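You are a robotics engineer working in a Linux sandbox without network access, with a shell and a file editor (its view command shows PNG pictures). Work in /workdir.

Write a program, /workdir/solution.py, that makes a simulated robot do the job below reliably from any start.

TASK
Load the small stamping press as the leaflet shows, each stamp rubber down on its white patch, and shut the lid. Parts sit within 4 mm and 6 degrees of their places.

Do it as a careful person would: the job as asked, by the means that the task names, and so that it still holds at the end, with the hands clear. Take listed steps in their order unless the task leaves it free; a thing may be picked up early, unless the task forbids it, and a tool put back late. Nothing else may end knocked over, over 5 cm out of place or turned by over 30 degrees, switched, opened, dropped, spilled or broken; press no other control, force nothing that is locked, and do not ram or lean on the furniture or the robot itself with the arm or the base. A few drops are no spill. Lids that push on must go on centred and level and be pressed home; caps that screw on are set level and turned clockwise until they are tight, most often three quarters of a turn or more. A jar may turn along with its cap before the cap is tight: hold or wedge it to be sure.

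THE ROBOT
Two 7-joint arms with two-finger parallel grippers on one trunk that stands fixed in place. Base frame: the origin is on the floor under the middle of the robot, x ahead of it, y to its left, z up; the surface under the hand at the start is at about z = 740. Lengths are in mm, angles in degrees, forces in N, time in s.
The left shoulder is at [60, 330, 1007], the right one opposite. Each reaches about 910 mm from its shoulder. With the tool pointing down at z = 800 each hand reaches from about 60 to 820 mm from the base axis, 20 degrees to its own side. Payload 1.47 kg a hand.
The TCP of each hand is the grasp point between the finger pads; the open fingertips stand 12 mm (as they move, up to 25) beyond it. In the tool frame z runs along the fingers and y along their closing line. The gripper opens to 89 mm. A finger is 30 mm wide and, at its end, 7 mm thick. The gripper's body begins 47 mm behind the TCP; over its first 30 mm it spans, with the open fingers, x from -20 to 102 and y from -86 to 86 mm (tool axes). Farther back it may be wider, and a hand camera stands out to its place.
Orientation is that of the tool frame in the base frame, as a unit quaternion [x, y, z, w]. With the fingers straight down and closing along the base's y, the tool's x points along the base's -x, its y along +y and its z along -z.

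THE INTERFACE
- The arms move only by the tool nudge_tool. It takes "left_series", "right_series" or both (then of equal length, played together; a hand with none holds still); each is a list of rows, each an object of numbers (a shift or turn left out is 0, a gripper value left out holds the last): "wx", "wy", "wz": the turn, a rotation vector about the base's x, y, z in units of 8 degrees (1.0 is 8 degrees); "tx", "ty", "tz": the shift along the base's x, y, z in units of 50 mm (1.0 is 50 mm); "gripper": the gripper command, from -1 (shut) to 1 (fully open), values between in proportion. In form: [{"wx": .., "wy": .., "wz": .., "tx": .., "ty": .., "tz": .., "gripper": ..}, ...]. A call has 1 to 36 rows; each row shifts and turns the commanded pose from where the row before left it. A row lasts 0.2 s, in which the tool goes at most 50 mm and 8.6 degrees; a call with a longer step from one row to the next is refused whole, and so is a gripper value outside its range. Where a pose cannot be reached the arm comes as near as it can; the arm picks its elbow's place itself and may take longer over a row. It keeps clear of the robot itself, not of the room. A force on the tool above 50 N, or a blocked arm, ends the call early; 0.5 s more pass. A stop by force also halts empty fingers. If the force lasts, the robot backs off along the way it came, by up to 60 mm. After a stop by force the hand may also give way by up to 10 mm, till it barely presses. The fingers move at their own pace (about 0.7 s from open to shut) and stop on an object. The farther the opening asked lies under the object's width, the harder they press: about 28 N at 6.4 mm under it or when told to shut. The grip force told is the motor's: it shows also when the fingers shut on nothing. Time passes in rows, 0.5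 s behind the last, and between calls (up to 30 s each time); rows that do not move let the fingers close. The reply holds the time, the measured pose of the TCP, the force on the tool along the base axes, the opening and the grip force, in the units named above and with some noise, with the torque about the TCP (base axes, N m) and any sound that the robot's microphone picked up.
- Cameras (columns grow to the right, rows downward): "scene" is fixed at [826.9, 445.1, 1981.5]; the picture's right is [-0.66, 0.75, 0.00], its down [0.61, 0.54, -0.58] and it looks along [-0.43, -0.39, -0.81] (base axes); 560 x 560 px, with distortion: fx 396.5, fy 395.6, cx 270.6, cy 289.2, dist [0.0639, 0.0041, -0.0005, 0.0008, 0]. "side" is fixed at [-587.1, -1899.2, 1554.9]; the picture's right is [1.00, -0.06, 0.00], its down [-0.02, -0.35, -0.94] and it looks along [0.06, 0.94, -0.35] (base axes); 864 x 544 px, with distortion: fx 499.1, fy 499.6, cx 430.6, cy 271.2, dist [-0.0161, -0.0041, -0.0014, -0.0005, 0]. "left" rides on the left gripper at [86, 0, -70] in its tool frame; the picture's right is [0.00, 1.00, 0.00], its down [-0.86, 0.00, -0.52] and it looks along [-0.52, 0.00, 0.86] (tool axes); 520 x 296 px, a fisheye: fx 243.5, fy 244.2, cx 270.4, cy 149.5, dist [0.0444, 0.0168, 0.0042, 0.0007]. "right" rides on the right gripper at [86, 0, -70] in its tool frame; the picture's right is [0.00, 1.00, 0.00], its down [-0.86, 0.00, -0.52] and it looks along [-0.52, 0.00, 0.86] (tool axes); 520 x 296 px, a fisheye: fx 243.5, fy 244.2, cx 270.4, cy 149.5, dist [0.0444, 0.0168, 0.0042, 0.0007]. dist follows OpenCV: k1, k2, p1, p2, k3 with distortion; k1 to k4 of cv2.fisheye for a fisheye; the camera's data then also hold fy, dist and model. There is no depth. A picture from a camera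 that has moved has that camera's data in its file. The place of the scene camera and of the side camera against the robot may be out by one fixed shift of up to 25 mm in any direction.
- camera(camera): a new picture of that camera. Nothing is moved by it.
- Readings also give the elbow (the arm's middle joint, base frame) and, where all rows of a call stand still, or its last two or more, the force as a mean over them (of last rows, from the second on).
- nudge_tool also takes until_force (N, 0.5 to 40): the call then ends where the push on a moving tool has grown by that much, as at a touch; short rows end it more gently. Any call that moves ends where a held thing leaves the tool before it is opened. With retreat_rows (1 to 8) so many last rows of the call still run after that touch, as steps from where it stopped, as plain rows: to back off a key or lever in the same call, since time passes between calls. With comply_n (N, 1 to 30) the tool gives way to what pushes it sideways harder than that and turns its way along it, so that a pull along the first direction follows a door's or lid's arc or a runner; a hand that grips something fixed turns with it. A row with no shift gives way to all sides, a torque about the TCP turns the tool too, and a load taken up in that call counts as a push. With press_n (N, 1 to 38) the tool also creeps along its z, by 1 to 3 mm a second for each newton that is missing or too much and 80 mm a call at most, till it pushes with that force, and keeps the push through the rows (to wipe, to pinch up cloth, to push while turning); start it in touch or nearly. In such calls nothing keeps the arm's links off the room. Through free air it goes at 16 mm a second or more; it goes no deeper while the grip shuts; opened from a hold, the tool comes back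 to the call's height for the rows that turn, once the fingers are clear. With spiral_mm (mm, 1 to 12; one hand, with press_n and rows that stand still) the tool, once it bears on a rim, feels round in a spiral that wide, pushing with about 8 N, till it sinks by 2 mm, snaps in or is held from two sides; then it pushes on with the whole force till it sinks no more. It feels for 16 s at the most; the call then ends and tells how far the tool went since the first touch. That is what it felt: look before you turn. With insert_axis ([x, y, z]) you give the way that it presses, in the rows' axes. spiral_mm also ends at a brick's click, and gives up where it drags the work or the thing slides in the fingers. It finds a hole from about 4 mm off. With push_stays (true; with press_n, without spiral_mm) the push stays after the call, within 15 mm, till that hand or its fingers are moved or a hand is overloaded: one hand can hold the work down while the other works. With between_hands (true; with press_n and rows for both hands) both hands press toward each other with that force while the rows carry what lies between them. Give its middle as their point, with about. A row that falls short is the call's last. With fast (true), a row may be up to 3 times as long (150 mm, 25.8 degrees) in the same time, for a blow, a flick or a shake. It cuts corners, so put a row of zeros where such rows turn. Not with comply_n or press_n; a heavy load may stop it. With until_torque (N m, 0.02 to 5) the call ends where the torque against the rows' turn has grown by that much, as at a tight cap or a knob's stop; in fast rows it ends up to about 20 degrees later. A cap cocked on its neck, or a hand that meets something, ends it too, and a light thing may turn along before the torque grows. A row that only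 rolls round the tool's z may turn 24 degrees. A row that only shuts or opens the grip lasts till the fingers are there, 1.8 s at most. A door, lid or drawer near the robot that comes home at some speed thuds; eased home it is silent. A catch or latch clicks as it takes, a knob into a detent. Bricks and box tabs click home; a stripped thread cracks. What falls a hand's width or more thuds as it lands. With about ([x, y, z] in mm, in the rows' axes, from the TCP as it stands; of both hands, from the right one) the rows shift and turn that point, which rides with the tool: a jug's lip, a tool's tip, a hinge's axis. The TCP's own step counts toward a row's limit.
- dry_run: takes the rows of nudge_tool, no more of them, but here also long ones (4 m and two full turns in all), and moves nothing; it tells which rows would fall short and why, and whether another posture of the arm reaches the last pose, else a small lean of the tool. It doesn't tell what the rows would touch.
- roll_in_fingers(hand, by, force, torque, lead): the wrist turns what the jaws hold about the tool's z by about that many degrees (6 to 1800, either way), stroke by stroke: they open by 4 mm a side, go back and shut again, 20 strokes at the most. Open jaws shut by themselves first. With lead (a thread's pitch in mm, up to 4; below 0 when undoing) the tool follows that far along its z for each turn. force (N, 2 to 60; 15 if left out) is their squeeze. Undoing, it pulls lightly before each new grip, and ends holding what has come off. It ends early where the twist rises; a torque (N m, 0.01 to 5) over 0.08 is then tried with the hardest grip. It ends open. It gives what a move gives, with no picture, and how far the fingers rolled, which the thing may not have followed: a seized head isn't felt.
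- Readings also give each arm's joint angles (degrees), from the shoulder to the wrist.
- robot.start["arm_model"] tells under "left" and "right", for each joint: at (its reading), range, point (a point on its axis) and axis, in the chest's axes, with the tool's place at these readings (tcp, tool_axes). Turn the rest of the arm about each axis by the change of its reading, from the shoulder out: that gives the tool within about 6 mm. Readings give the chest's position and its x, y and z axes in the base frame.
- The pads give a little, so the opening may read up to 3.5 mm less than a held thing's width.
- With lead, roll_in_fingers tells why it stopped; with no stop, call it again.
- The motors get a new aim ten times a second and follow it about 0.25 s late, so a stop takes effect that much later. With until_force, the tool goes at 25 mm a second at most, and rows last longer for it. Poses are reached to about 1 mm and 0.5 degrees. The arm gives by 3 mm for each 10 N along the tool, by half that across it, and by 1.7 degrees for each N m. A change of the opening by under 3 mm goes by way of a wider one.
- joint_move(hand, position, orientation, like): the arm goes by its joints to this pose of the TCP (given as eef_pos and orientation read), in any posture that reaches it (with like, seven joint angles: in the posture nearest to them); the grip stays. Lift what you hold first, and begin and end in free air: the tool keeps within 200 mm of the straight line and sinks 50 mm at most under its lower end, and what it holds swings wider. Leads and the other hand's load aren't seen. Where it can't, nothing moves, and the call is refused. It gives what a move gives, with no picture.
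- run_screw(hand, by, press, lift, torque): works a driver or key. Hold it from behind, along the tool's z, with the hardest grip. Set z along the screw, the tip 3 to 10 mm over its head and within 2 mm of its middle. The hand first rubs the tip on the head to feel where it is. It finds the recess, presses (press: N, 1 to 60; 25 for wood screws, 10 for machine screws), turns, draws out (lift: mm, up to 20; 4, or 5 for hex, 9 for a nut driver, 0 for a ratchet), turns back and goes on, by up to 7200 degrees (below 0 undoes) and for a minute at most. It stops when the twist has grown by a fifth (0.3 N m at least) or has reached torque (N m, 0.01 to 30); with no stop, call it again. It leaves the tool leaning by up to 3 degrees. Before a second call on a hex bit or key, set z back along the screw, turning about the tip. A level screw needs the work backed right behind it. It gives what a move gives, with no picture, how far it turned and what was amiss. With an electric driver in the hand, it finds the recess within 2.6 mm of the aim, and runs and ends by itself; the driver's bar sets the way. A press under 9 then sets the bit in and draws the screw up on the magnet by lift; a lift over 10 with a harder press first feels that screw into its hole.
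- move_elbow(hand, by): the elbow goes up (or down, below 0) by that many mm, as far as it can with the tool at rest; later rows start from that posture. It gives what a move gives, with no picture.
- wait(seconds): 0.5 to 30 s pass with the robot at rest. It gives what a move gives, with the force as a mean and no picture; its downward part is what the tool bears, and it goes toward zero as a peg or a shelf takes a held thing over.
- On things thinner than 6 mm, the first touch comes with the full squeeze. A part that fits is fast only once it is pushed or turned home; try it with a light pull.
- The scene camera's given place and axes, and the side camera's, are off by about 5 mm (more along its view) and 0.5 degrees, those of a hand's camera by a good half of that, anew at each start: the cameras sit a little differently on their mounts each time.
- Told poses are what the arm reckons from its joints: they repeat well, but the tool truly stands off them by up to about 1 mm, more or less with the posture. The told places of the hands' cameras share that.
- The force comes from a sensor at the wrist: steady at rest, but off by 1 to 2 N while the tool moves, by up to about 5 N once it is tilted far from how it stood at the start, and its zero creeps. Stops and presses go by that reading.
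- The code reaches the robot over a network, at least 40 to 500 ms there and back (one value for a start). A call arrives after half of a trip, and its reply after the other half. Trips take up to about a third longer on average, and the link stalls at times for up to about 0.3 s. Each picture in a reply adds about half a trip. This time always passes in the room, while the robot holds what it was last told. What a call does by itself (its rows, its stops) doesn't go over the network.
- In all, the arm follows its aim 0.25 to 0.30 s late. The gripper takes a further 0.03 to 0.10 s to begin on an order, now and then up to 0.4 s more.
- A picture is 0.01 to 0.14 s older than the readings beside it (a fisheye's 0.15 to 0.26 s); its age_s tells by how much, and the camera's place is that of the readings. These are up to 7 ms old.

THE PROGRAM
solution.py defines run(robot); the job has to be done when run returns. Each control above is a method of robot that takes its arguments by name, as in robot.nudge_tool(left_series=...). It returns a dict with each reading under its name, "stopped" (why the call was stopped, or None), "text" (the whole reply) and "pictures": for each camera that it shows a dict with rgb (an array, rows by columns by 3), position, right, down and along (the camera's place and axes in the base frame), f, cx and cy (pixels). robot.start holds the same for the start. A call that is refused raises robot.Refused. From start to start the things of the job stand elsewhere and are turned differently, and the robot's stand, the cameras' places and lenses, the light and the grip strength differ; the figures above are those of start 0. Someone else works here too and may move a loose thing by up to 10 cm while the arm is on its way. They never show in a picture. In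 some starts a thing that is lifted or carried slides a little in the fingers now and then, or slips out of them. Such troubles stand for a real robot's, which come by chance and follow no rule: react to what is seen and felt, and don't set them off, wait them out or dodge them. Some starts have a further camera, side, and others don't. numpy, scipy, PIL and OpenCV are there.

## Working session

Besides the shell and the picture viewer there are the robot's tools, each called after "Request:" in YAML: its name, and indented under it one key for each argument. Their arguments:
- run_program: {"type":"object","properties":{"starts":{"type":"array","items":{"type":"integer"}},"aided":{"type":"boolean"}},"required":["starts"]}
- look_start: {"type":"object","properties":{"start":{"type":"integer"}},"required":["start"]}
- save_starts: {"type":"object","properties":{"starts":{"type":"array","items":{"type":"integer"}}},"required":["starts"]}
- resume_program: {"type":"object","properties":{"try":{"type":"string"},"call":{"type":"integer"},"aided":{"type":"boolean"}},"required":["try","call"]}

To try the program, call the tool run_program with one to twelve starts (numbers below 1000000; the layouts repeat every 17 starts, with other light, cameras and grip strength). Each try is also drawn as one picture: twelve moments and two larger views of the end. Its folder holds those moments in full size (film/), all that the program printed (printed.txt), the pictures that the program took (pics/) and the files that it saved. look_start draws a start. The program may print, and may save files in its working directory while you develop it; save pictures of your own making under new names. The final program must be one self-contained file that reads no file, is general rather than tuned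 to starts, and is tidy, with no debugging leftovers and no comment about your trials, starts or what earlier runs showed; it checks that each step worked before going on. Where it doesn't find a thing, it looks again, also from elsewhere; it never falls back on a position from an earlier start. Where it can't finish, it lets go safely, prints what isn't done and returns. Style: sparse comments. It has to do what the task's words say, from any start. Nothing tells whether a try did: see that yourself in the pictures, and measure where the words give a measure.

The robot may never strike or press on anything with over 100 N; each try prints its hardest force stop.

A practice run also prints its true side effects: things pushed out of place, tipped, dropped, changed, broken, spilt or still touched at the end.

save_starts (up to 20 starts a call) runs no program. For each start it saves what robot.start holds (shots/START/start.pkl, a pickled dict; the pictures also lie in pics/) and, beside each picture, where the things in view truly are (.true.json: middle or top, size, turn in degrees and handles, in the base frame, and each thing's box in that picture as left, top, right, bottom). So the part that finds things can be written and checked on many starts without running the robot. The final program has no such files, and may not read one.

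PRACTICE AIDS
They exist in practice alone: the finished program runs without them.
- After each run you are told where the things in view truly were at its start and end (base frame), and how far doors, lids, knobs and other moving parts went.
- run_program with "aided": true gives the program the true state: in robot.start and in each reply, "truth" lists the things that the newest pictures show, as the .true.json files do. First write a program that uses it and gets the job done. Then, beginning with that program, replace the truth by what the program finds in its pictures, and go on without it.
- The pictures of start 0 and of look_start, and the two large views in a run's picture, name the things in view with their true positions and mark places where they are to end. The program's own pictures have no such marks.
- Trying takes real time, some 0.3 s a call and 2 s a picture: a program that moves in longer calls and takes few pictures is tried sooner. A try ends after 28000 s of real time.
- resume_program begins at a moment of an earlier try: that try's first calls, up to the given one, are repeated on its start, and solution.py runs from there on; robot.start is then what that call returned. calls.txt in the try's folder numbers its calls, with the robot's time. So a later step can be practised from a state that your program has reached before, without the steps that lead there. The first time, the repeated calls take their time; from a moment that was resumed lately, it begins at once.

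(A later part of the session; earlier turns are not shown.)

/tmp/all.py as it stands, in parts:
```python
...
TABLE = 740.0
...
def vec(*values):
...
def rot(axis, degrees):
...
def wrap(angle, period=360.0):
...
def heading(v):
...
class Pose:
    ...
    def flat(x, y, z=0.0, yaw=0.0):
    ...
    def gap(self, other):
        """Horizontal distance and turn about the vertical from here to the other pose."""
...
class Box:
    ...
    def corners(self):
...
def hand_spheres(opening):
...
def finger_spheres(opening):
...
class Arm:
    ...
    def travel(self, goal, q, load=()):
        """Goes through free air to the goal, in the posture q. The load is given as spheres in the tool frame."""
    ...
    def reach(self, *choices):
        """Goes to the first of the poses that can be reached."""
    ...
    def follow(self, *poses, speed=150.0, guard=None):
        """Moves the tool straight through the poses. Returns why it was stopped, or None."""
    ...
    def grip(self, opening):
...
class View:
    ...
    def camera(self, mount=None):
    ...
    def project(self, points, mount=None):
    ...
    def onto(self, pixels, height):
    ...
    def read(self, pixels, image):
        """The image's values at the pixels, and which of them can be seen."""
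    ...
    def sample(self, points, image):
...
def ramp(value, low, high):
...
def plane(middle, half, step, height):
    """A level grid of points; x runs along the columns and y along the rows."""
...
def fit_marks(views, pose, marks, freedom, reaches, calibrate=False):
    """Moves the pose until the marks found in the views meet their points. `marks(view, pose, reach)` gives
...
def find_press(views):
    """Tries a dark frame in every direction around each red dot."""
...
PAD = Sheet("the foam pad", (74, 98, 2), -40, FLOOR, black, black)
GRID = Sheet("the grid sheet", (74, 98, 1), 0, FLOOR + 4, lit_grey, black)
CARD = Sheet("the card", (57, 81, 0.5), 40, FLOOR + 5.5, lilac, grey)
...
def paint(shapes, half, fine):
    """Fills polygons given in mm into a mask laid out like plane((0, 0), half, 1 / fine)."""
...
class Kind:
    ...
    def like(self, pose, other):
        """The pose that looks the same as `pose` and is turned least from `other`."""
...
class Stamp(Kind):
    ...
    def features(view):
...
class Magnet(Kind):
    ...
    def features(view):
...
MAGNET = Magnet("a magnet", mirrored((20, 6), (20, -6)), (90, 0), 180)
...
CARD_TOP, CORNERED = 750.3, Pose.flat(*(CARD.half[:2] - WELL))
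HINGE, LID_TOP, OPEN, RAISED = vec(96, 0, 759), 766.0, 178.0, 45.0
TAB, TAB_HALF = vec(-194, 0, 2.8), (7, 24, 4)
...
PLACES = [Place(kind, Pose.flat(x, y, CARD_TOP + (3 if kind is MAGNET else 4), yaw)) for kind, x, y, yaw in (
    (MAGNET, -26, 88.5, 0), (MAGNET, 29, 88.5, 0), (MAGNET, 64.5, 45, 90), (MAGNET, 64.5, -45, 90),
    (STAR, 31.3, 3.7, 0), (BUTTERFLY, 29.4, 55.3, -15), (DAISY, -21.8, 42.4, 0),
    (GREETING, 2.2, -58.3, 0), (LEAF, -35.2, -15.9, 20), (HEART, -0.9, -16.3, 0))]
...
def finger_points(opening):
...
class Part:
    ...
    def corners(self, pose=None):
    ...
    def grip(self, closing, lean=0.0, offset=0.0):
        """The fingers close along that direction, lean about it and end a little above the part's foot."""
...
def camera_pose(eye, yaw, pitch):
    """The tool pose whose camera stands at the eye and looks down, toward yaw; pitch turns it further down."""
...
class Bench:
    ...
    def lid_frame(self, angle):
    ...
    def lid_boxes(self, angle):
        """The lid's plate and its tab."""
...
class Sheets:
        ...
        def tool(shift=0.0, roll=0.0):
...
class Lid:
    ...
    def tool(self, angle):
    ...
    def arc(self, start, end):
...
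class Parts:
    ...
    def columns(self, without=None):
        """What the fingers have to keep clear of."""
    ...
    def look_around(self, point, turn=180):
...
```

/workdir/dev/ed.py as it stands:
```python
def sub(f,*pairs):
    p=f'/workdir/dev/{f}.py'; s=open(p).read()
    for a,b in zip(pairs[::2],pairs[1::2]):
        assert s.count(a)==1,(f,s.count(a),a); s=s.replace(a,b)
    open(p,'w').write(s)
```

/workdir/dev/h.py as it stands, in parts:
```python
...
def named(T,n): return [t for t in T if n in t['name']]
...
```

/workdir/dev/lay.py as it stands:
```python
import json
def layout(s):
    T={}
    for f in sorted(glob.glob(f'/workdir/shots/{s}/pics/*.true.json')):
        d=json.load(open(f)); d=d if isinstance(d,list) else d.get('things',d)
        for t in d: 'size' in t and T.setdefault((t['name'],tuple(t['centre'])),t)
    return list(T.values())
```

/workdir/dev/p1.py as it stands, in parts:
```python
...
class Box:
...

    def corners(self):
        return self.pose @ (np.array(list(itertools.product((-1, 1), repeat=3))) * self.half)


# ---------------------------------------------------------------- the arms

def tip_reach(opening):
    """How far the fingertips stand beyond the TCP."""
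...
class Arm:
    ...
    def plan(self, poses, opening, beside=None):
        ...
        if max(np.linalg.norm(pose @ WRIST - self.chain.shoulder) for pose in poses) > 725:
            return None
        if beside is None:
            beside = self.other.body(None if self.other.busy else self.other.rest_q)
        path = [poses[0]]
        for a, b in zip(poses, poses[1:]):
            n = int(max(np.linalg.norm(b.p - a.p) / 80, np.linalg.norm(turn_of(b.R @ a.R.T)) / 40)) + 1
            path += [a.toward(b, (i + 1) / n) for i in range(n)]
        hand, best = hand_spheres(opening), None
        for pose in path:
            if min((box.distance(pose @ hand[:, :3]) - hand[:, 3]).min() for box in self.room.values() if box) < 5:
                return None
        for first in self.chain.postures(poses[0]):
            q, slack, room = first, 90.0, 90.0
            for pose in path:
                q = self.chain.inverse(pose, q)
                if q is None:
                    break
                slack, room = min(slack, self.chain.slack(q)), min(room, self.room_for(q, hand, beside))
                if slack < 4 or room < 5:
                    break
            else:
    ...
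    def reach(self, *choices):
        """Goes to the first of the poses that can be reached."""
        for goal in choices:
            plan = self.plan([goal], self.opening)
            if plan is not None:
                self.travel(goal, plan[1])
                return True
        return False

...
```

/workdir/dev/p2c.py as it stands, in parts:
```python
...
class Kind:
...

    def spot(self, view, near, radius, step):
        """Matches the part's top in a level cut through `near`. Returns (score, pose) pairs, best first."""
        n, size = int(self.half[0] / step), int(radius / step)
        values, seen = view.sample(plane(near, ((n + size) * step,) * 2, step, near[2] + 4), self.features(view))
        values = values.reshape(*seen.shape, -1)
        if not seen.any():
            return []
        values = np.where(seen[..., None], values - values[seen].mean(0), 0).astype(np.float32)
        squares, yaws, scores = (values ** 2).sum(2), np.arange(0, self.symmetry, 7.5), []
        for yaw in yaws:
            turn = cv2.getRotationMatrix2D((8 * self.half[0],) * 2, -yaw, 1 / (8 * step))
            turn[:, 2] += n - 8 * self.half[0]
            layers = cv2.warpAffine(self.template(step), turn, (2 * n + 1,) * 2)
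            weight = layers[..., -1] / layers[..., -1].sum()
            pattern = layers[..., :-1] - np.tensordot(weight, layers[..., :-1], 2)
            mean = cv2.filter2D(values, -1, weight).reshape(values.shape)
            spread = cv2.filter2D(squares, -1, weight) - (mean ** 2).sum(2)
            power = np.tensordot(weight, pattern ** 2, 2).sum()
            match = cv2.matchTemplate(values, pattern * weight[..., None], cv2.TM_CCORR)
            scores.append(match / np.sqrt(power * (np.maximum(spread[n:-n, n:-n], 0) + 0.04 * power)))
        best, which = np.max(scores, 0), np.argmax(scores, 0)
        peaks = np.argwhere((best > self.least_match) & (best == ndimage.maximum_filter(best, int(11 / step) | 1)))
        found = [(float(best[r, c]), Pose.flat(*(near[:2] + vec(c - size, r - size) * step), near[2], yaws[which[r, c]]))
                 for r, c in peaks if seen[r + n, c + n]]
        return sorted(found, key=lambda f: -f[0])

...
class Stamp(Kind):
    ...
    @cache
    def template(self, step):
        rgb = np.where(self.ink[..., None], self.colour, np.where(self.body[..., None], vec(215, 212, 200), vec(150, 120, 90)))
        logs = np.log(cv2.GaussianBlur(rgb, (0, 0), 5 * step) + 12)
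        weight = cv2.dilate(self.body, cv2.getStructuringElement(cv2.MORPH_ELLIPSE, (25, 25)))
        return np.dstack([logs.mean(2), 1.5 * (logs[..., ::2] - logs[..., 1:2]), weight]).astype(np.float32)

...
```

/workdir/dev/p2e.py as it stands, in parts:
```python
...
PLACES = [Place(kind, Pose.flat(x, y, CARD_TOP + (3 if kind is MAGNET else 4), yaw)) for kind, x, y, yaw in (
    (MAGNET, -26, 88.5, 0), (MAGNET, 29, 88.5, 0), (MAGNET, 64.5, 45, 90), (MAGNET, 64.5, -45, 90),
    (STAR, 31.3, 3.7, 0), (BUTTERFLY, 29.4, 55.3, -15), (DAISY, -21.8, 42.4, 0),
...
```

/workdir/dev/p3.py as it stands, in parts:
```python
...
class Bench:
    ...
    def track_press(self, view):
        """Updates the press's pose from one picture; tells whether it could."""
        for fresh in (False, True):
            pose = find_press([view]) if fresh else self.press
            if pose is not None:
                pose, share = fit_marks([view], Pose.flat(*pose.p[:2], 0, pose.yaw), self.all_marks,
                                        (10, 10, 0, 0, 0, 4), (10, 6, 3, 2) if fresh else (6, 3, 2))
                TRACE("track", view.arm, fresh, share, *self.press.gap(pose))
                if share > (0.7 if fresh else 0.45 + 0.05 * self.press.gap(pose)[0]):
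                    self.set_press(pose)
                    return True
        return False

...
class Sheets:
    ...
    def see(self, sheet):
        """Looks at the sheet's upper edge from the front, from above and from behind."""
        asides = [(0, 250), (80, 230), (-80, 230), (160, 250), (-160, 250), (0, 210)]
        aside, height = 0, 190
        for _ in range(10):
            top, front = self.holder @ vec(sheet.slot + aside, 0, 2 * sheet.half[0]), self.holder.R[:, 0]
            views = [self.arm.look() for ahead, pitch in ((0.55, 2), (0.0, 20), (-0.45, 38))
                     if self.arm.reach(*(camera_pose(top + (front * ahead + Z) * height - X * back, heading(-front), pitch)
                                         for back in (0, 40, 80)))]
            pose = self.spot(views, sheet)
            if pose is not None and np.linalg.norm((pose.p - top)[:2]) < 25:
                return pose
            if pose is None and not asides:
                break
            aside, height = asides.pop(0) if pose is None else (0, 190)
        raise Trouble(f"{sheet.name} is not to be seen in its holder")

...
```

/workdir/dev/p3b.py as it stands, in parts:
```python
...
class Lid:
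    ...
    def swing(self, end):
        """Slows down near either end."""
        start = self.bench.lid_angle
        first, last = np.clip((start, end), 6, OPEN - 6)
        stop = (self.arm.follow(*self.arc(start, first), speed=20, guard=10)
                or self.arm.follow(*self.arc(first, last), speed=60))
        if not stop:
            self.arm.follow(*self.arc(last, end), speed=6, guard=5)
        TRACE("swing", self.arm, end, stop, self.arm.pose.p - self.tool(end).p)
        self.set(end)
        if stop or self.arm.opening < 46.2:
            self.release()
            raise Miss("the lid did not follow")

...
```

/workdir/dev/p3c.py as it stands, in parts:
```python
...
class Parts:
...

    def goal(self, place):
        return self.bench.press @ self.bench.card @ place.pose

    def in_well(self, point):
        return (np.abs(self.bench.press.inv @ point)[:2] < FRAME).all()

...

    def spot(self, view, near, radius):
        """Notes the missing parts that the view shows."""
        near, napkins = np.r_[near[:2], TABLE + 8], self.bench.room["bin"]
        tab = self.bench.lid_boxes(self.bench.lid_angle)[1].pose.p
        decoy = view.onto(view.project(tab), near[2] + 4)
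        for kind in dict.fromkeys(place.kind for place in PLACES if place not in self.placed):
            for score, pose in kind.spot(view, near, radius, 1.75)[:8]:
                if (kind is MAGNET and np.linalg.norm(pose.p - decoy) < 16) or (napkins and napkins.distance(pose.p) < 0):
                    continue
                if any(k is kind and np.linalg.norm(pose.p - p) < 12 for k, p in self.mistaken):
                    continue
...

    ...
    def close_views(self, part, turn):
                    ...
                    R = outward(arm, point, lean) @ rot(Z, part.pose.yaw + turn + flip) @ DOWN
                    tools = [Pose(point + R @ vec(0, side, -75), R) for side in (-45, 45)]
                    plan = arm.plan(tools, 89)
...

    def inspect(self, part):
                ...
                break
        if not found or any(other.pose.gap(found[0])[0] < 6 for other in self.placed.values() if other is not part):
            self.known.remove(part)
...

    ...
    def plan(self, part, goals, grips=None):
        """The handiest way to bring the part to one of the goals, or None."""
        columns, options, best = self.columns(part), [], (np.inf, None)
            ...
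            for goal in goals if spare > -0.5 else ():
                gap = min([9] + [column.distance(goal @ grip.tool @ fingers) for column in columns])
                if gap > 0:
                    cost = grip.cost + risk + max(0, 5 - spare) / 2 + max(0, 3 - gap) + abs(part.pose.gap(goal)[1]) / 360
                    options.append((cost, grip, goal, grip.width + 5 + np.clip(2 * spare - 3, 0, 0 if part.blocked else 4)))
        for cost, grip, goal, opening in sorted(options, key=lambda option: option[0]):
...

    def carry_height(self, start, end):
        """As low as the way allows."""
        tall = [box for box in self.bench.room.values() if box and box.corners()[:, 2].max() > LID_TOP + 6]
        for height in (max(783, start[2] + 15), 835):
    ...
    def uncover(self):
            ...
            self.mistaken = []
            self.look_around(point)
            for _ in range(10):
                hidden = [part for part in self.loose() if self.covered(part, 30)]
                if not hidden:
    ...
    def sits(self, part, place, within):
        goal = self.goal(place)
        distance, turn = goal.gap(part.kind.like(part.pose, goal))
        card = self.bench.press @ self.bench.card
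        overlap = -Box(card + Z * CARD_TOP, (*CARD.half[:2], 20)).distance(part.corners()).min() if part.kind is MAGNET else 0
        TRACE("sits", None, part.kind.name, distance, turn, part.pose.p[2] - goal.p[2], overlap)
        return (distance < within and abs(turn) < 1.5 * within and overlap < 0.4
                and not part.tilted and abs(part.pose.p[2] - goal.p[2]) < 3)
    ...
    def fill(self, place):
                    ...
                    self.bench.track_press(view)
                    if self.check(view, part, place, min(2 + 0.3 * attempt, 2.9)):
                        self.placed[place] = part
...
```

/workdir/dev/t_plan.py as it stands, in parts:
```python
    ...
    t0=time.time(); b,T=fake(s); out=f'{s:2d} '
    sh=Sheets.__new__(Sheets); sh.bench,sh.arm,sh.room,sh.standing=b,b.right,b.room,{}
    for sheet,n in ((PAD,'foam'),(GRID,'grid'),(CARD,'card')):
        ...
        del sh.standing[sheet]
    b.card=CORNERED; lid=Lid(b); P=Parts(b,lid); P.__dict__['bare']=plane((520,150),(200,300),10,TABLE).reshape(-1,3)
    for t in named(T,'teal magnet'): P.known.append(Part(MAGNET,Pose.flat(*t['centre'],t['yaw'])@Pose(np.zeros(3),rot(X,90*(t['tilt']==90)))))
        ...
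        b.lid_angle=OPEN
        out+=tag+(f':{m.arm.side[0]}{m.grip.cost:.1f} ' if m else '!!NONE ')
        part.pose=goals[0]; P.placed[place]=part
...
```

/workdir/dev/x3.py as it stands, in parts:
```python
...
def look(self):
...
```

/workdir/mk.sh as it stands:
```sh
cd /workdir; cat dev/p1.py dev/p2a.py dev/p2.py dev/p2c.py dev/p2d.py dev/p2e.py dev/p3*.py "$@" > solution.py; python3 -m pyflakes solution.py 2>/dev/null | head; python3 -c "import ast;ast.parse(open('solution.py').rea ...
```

View /workdir/v/a.png

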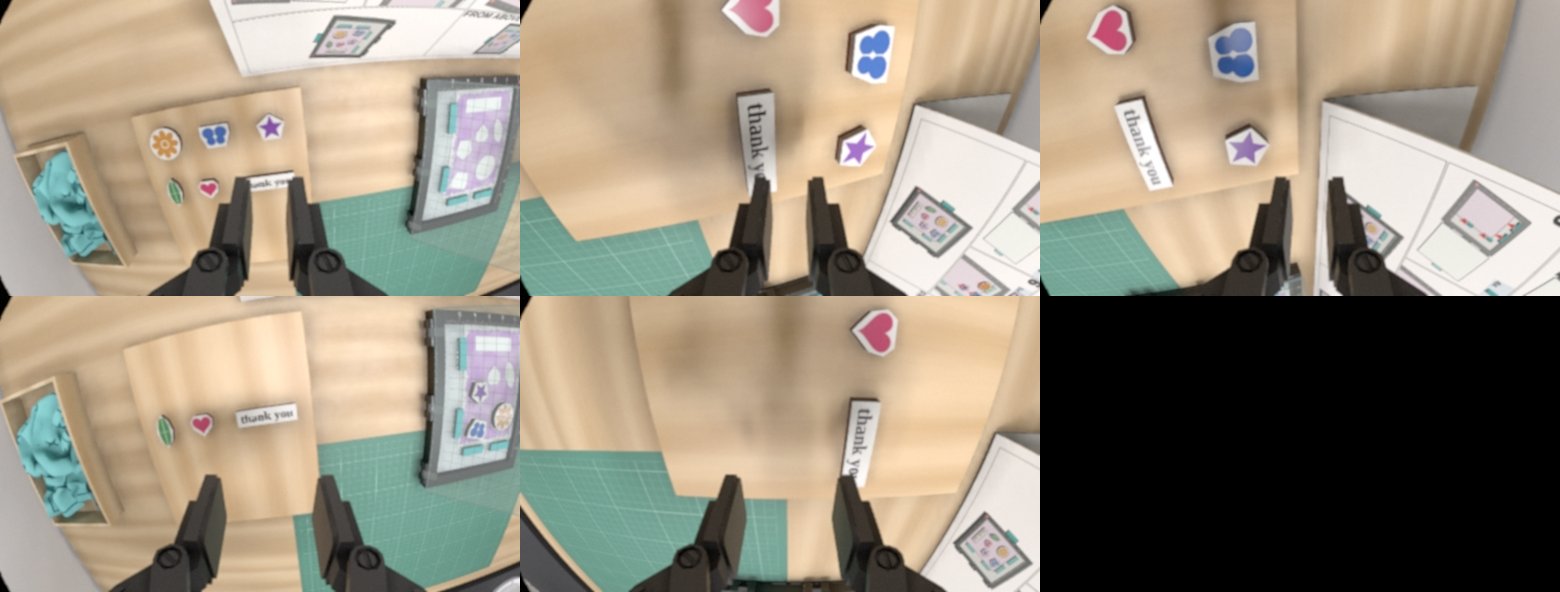

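```bash
cd /workdir && cat > /tmp/e.py <<'E'
exec(open('/workdir/dev/ed.py').read())
sub('p1','''    def corners(self):
        return self.pose @ (np.array(list(itertools.product((-1, 1), repeat=3))) * self.half)
''','''    def corners(self):
        return self.pose @ (np.array(list(itertools.product((-1, 1), repeat=3))) * self.half)

    @cached_property
    def top(self):
        return self.corners()[:, 2].max()
''',
'''        hand, best = hand_spheres(opening), None
        for pose in path:
            if min((box.distance(pose @ hand[:, :3]) - hand[:, 3]).min() for box in self.room.values() if box) < 5:
                return None
''','''        hand, best = hand_spheres(opening), None
        for box in filter(None, self.room.values()):
            spheres = np.r_[hand, finger_spheres(opening) - (0, 0, 0, 5)] if box.top > TABLE + 40 else hand
            if (box.distance(np.array([pose @ spheres[:, :3] for pose in path])) - spheres[:, 3]).min() < 5:
                return None
''',
'''        """Goes to the first of the poses that can be reached."""
        for goal in choices:
            plan = self.plan([goal], self.opening)
            if plan is not None:
                self.travel(goal, plan[1])
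                return True
''','''        """Goes to the first of the poses that can be reached and opens the fingers out of the camera's way."""
        for goal in choices:
            plan = self.plan([goal], 89)
            if plan is not None:
                self.travel(goal, plan[1])
                if self.opening < 85:
                    self.grip(89)
                return True
''')
sub('p2c','''    @cache
    def template(self, step):
        body = paint([self.shape * (1, 0.75)]''','''    def spot(self, view, near, radius, step):
        """A faint match, as at the edge of the green mat, counts less."""
        face, teal_face = plane((0, 0), (14, 2), 2, 4), self.features(view)
        found = [(score * float(ramp(view.sample(pose @ face, teal_face)[0].mean(), 0, 0.5)), pose)
                 for score, pose in super().spot(view, near, radius, step)]
        return sorted((f for f in found if f[0] > self.least_match), key=lambda f: -f[0])

    @cache
    def template(self, step):
        body = paint([self.shape * (1, 0.75)]''')
sub('p3','''        for fresh in (False, True):
            pose = find_press([view]) if fresh else self.press
            if pose is not None:
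                pose, share = fit_marks([view], Pose.flat(*pose.p[:2], 0, pose.yaw), self.all_marks,
''','''        for fresh, marks in itertools.product((False, True), (self.all_marks, press_marks)):
            pose = find_press([view]) if fresh else self.press
            if pose is not None:
                pose, share = fit_marks([view], Pose.flat(*pose.p[:2], 0, pose.yaw), marks,
''',
'''            views = [self.arm.look() for ahead, pitch in ((0.55, 2), (0.0, 20), (-0.45, 38))
                     if self.arm.reach(*(camera_pose(top + (front * ahead + Z) * height - X * back, heading(-front), pitch)
                                         for back in (0, 40, 80)))]
''','''            views = [self.arm.look() for ahead in (0.55, 0.0, -0.45)
                     if self.arm.reach(*(camera_pose(top + (front * ahead + Z) * (height - back / 4) - X * back,
                                                     heading(-front * sense), 20 - 36 * ahead * sense)
                                         for sense in (1, -1) for back in (0, 40, 80, 120)))]
''')
sub('p3b','''            self.arm.follow(*self.arc(last, end), speed=6, guard=5)
''','''            self.arm.follow(*self.arc(last, end + 2 * np.sign(end - last)), speed=5, guard=3)
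''')
sub('p2e','''(MAGNET, -26, 88.5, 0), (MAGNET, 29, 88.5, 0), (MAGNET, 64.5, 45, 90), (MAGNET, 64.5, -45, 90),''',
'''(MAGNET, -26, 87, 0), (MAGNET, 29, 87, 0), (MAGNET, 63, 45, 90), (MAGNET, 63, -45, -90 + 180),'''.replace('-90 + 180','90'))
sub('p3c','''    def goal(self, place):
        return self.bench.press @ self.bench.card @ place.pose
''','''    def goal(self, place):
        """A magnet comes down a hair beside the card, so as not to land on it."""
        spare = np.abs(place.pose.R[:, 1]) * 1.1 * (place.kind is MAGNET)
        return self.bench.press @ self.bench.card @ (place.pose + spare)
''',
'''        near, napkins = np.r_[near[:2], TABLE + 8], self.bench.room["bin"]
        tab = self.bench.lid_boxes(self.bench.lid_angle)[1].pose.p
        decoy = view.onto(view.project(tab), near[2] + 4)
        for kind in dict.fromkeys(place.kind for place in PLACES if place not in self.placed):
            for score, pose in kind.spot(view, near, radius, 1.75)[:8]:
                if (kind is MAGNET and np.linalg.norm(pose.p - decoy) < 16) or (napkins and napkins.distance(pose.p) < 0):
                    continue
''','''        near = np.r_[near[:2], TABLE + 8]
        for kind in dict.fromkeys(place.kind for place in PLACES if place not in self.placed):
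            for score, pose in kind.spot(view, near, radius, 1.75)[:10]:
                if self.look_alike(kind, np.linspace(pose.p + 4 * Z, view.camera().p, 150)):
                    continue
''',
'''    def spot(self, view, near, radius):
        """Notes''','''    def look_alike(self, kind, points):
        """Whether the points meet the leaflet's pictures, the napkins or the lid's teal tab."""
        tab = self.bench.lid_boxes(self.bench.lid_angle)[1] if kind is MAGNET else None
        return any(box.distance(points).min() < 2 for box in (self.bench.room["leaflet"], self.bench.room["bin"], tab) if box)

    def spot(self, view, near, radius):
        """Notes''',
'R @ vec(0, side, -75)','R @ vec(-22, side, -75)',
'''        if not found or any(other.pose.gap''','''        if not found or self.look_alike(part.kind, found[0].p) or any(
                other.pose.gap''',
'''        tall = [box for box in self.bench.room.values() if box and box.corners()[:, 2].max() > LID_TOP + 6]''',
'''        tall = [box for box in self.bench.room.values() if box and box.top > LID_TOP + 6]''',
'''                gap = min([9] + [column.distance(goal @ grip.tool @ fingers) for column in columns])
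                if gap > 0:
                    cost = grip.cost + risk + max(0, 5 - spare) / 2 + max(0, 3 - gap) + abs(part.pose.gap(goal)[1]) / 360
''','''                gap, swing = (min([9] + [column.distance(goal @ grip.tool @ points) for column in columns])
                              for points in (fingers, finger_points(grip.width + 14)))
                if gap > 0:
                    cost = (grip.cost + risk + max(0, 5 - spare) / 2 + max(0, 2 - gap) + max(0, 1 - swing)
                            + abs(part.pose.gap(goal)[1]) / 360)
''',
'''        """The handiest way to bring the part to one of the goals, or None."""''',
'''        """The handiest way to bring the part to one of the goals, or None. The fingers swing wide as they let go."""''',
'''        goal = self.goal(place)
        distance, turn = goal.gap(part.kind.like(part.pose, goal))
        card = self.bench.press @ self.bench.card
''','''        """Measured both from the card and from the press."""
        card, goal = self.bench.press @ self.bench.card, self.goal(place)
        distance, turn = np.abs([true.gap(part.kind.like(part.pose, true))
                                 for true in (card @ place.pose, self.bench.press @ CORNERED @ place.pose)]).max(0)
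''',
'distance < within and abs(turn) < 1.5 * within','distance < within and turn < 1.5 * within',
'min(2 + 0.3 * attempt, 2.9)','min(2.5 + 0.2 * attempt, 3.0)',
'''            self.look_around(point)
            for _ in range(10):''','''            self.look_around(point)
            self.look_around(self.bench.lid_frame(OPEN) @ (0.75 * TAB), 150)
            for _ in range(10):''')
E
python3 /tmp/e.py && sh mk.sh dev/x3.py && python3 - <<'E'
s=open('/workdir/dev/t_plan.py').read()
a=s.index("    sh=Sheets.__new__"); b=s.index("    b.card=CORNERED")
s=s[:a]+'''    sh=Sheets.__new__(Sheets); sh.bench,sh.arm,sh.room,sh.standing=b,b.right,b.room,[PAD,GRID,CARD]
    for sheet,n in ((PAD,'foam'),(GRID,'grid'),(CARD,'card')):
        t=named(T,n)[0]; a=wrap(t['yaw'],180); a=a if abs(a)<45 else wrap(a+90,180)
        pose=Pose(vec(*t['centre']),rot(Z,a)@np.c_[Z,X,Y]); find_sheet=lambda *a:pose
        cam=types.SimpleNamespace(camera=lambda:pose); sh.spot([cam]*3,sheet)
        top,front=sh.holder@vec(sheet.slot,0,2*sheet.half[0]),sh.holder.R[:,0]
        out+=''.join(str(next((i for i,(sense,back) in enumerate(itertools.product((1,-1),(0,40,80,120))) if b.right.plan([camera_pose(top+(front*ahead+Z)*(190-back/4)-X*back,heading(-front*sense),20-36*ahead*sense)],89)),'!')) for ahead in (.55,0,-.45))
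        del b.room[sheet]
        try: r=sh.plan(sheet,pose); out+=f'{sheet.name[4:8]}({r[3]},{r[4]}) '
        except Trouble as e: out+=f'!!{e} '
        sh.standing.remove(sheet)
'''+s[b:]
s=s.replace("f':{m.arm.side[0]}{m.grip.cost:.1f} '","f':{m.arm.side[0]}{m.grip.cost:.1f}/{min(c.distance(m.goal@m.grip.tool@finger_points(m.grip.width+14)) for c in P.columns(part)):.0f} '")
open('/workdir/dev/t_plan.py','w').write(s)
E
(python3 dev/t_plan.py 0 1 2 3 4 5 6 7 8 > /tmp/o1 2>&1 &  python3 dev/t_plan.py 9 10 11 12 13 14 15 16 > /tmp/o2 2>&1; wait); cat /tmp/o1 /tmp/o2
```

```text
 0 000foam(0,50) 000grid(0,50) 000card(0,50) 
    magn:l0.0/5 magn:l0.0/5 magn:l0.0/5 magn:l1.2/5 star:l0.0/2 butt:l1.2/-0 dais:l0.0/1 gree:l0.0/-0 leaf:l1.0/-1 hear:l0.0/2  lid ['l-1:4.6', 'r1:0.0'] 2s
 1 000foam(0,50) 000grid(0,50) 000card(0,60) 
    magn:l1.2/5 magn:l3.2/1 magn:l0.0/5 magn:l0.0/5 star:l0.0/2 butt:l1.2/-0 dais:l1.2/3 gree:l0.0/-0 leaf:l3.5/0 hear:l0.0/2  lid ['l-1:3.5', 'r-1:0.0'] 3s
 2 000foam(0,78) 000grid(0,78) 000card(0,78) 
    magn:l0.0/5 magn:l0.0/5 magn:l1.2/5 magn:l0.0/5 star-COV:l0.0/2 butt:l1.2/-0 dais:l0.0/3 gree-COV:l1.2/-0 leaf:l2.5/-0 hear:l1.2/6  lid ['l-1:0.0', 'r1:0.0'] 3s
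 3 000foam(0,50) 000grid(0,50) 000card(0,50) 
    magn:l0.0/5 magn:l0.0/5 magn:l0.0/5 magn:l0.0/5 star:l0.0/2 butt:l1.2/-0 dais:l0.0/1 gree:l0.0/-0 leaf:l1.0/-1 hear:l0.0/2  lid ['r1:0.0'] 2s
 4 001foam(0,50) 001grid(0,50) 000card(0,60) 
    magn:r0.0/5 magn:l4.5/1 magn:l0.0/5 magn:l0.0/5 star:l1.2/2 butt:l1.0/-1 dais:l1.2/1 gree:l0.0/-0 leaf:l1.0/-1 hear:l0.0/2  lid ['l-1:0.0', 'r-1:0.0'] 4s
 5 013foam(0,50) 002grid(0,50) 001card(0,50) 
    magn:l3.5/3 magn:r2.5/4 magn-top1-top1:r1.2/5 magn:r0.0/5 star:l1.2/2 butt-relay1:r1.2/-0 dais:l1.2/1 gree:l0.0/-0 leaf:l1.0/-1 hear:l0.0/2  lid ['r-1:0.0'] 3s
 6 001foam(0,70) 001grid(0,70) 000card(0,70) 
    magn:l0.0/5 magn:l0.0/5 magn:l0.0/5 magn:l0.0/5 star:l0.0/2 butt:l1.2/-0 dais:l0.0/1 gree:l1.0/-0 leaf:l1.0/-1 hear:l0.0/2  lid ['l-1:0.0', 'r1:0.0'] 2s
 7 000foam(0,50) 000grid(0,50) 000card(0,60) 
    magn:l1.2/5 magn:l0.0/5 magn:l0.0/5 magn-COV:l0.0/5 star:l0.0/5 butt:l1.2/-0 dais:l1.0/6 gree:l0.0/-0 leaf:l1.0/-1 hear:l0.0/2  lid ['l-1:0.0', 'r-1:0.0'] 2s
 8 000foam(0,50) 000grid(0,50) 000card(0,50) 
    magn:l0.0/5 magn:l1.2/5 magn:l0.0/5 magn:l0.0/5 star:l0.0/5 butt:l1.2/-0 dais:l0.0/1 gree:l0.0/-0 leaf:l1.0/-1 hear:l0.0/2  lid ['l-1:0.2', 'r1:0.0'] 2s
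 9 000foam(0,50) 000grid(0,50) 000card(0,50) 
    magn:l0.0/5 magn:l0.0/5 magn:l2.5/4 magn:l0.0/5 star:l0.0/2 butt:l1.2/-0 dais:l0.0/1 gree:l0.0/-0 leaf:l1.0/-1 hear:l0.0/2  lid ['l1:0.0', 'r-1:0.0'] 2s
10 000foam(0,50) 000grid(0,50) 000card(0,50) 
    magn:l0.0/5 magn-COV:l0.0/5 magn-COV:l0.0/5 magn-COV:l0.0/5 star:l0.0/5 butt:l1.2/-0 dais:l0.0/3 gree:l0.0/-0 leaf:l1.0/-1 hear:l0.0/2  lid ['l1:0.1', 'l-1:0.0', 'r1:0.0'] 2s
11 000foam(0,50) 000grid(0,50) 000card(0,60) 
    magn:l2.5/4 magn:r0.0/5 magn:l0.0/5 magn:l0.0/5 star:l1.2/2 butt:l1.2/-0 dais:l2.5/2 gree:l1.2/-0 leaf:l2.5/-1 hear:l1.2/6  lid ['l-1:0.0', 'r-1:0.2'] 4s
12 001foam(0,50) 001grid(0,50) 000card(0,50) 
    magn:l0.0/5 magn:l1.2/5 magn:l0.0/5 magn:l0.0/5 star:l0.0/2 butt:l1.2/-0 dais:l0.0/1 gree:l0.0/-0 leaf:l1.0/-1 hear:l0.0/2  lid ['r-1:0.0'] 2s
13 000foam(0,50) 000grid(0,50) 000card(0,50) 
    magn-top1:l0.0/5 magn:l0.0/5 magn:l0.0/5 magn:l0.0/5 star:l0.0/2 butt:l1.2/-0 dais:l0.0/1 gree:l0.0/-0 leaf:l1.0/-1 hear:l0.0/2  lid ['l-1:0.0', 'r1:0.0'] 2s
14 000foam(0,50) 000grid(0,50) 000card(0,50) 
    magn:l0.0/5 magn:l0.0/5 magn:l0.0/5 magn-COV:l0.0/5 star:l0.0/2 butt:l1.2/-0 dais:l0.0/1 gree:l0.0/-0 leaf:l1.0/-1 hear:l0.0/2  lid ['l-1:0.0', 'r1:0.0'] 2s
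15 001foam(0,50) 000grid(0,50) 000card(0,50) 
    magn:l1.2/5 magn:l0.0/5 magn:l0.0/5 magn-top1:l1.2/5 star:l0.0/12 butt:l1.2/-0 dais:l0.0/3 gree-COV:r1.2/-0 leaf:l2.5/-2 hear:l1.2/6  lid ['l-1:0.0', 'r1:0.0'] 3s
16 000foam(0,50) 000grid(0,50) 000card(0,50) 
    magn:l0.0/5 magn:l0.0/5 magn:l0.0/5 magn-COV:l0.0/5 star:l0.0/2 butt:l1.2/-0 dais:l0.0/3 gree-COV:l0.0/-0 leaf:l1.0/-1 hear:l0.0/2  lid ['l-1:0.0', 'r1:0.0'] 2s
```

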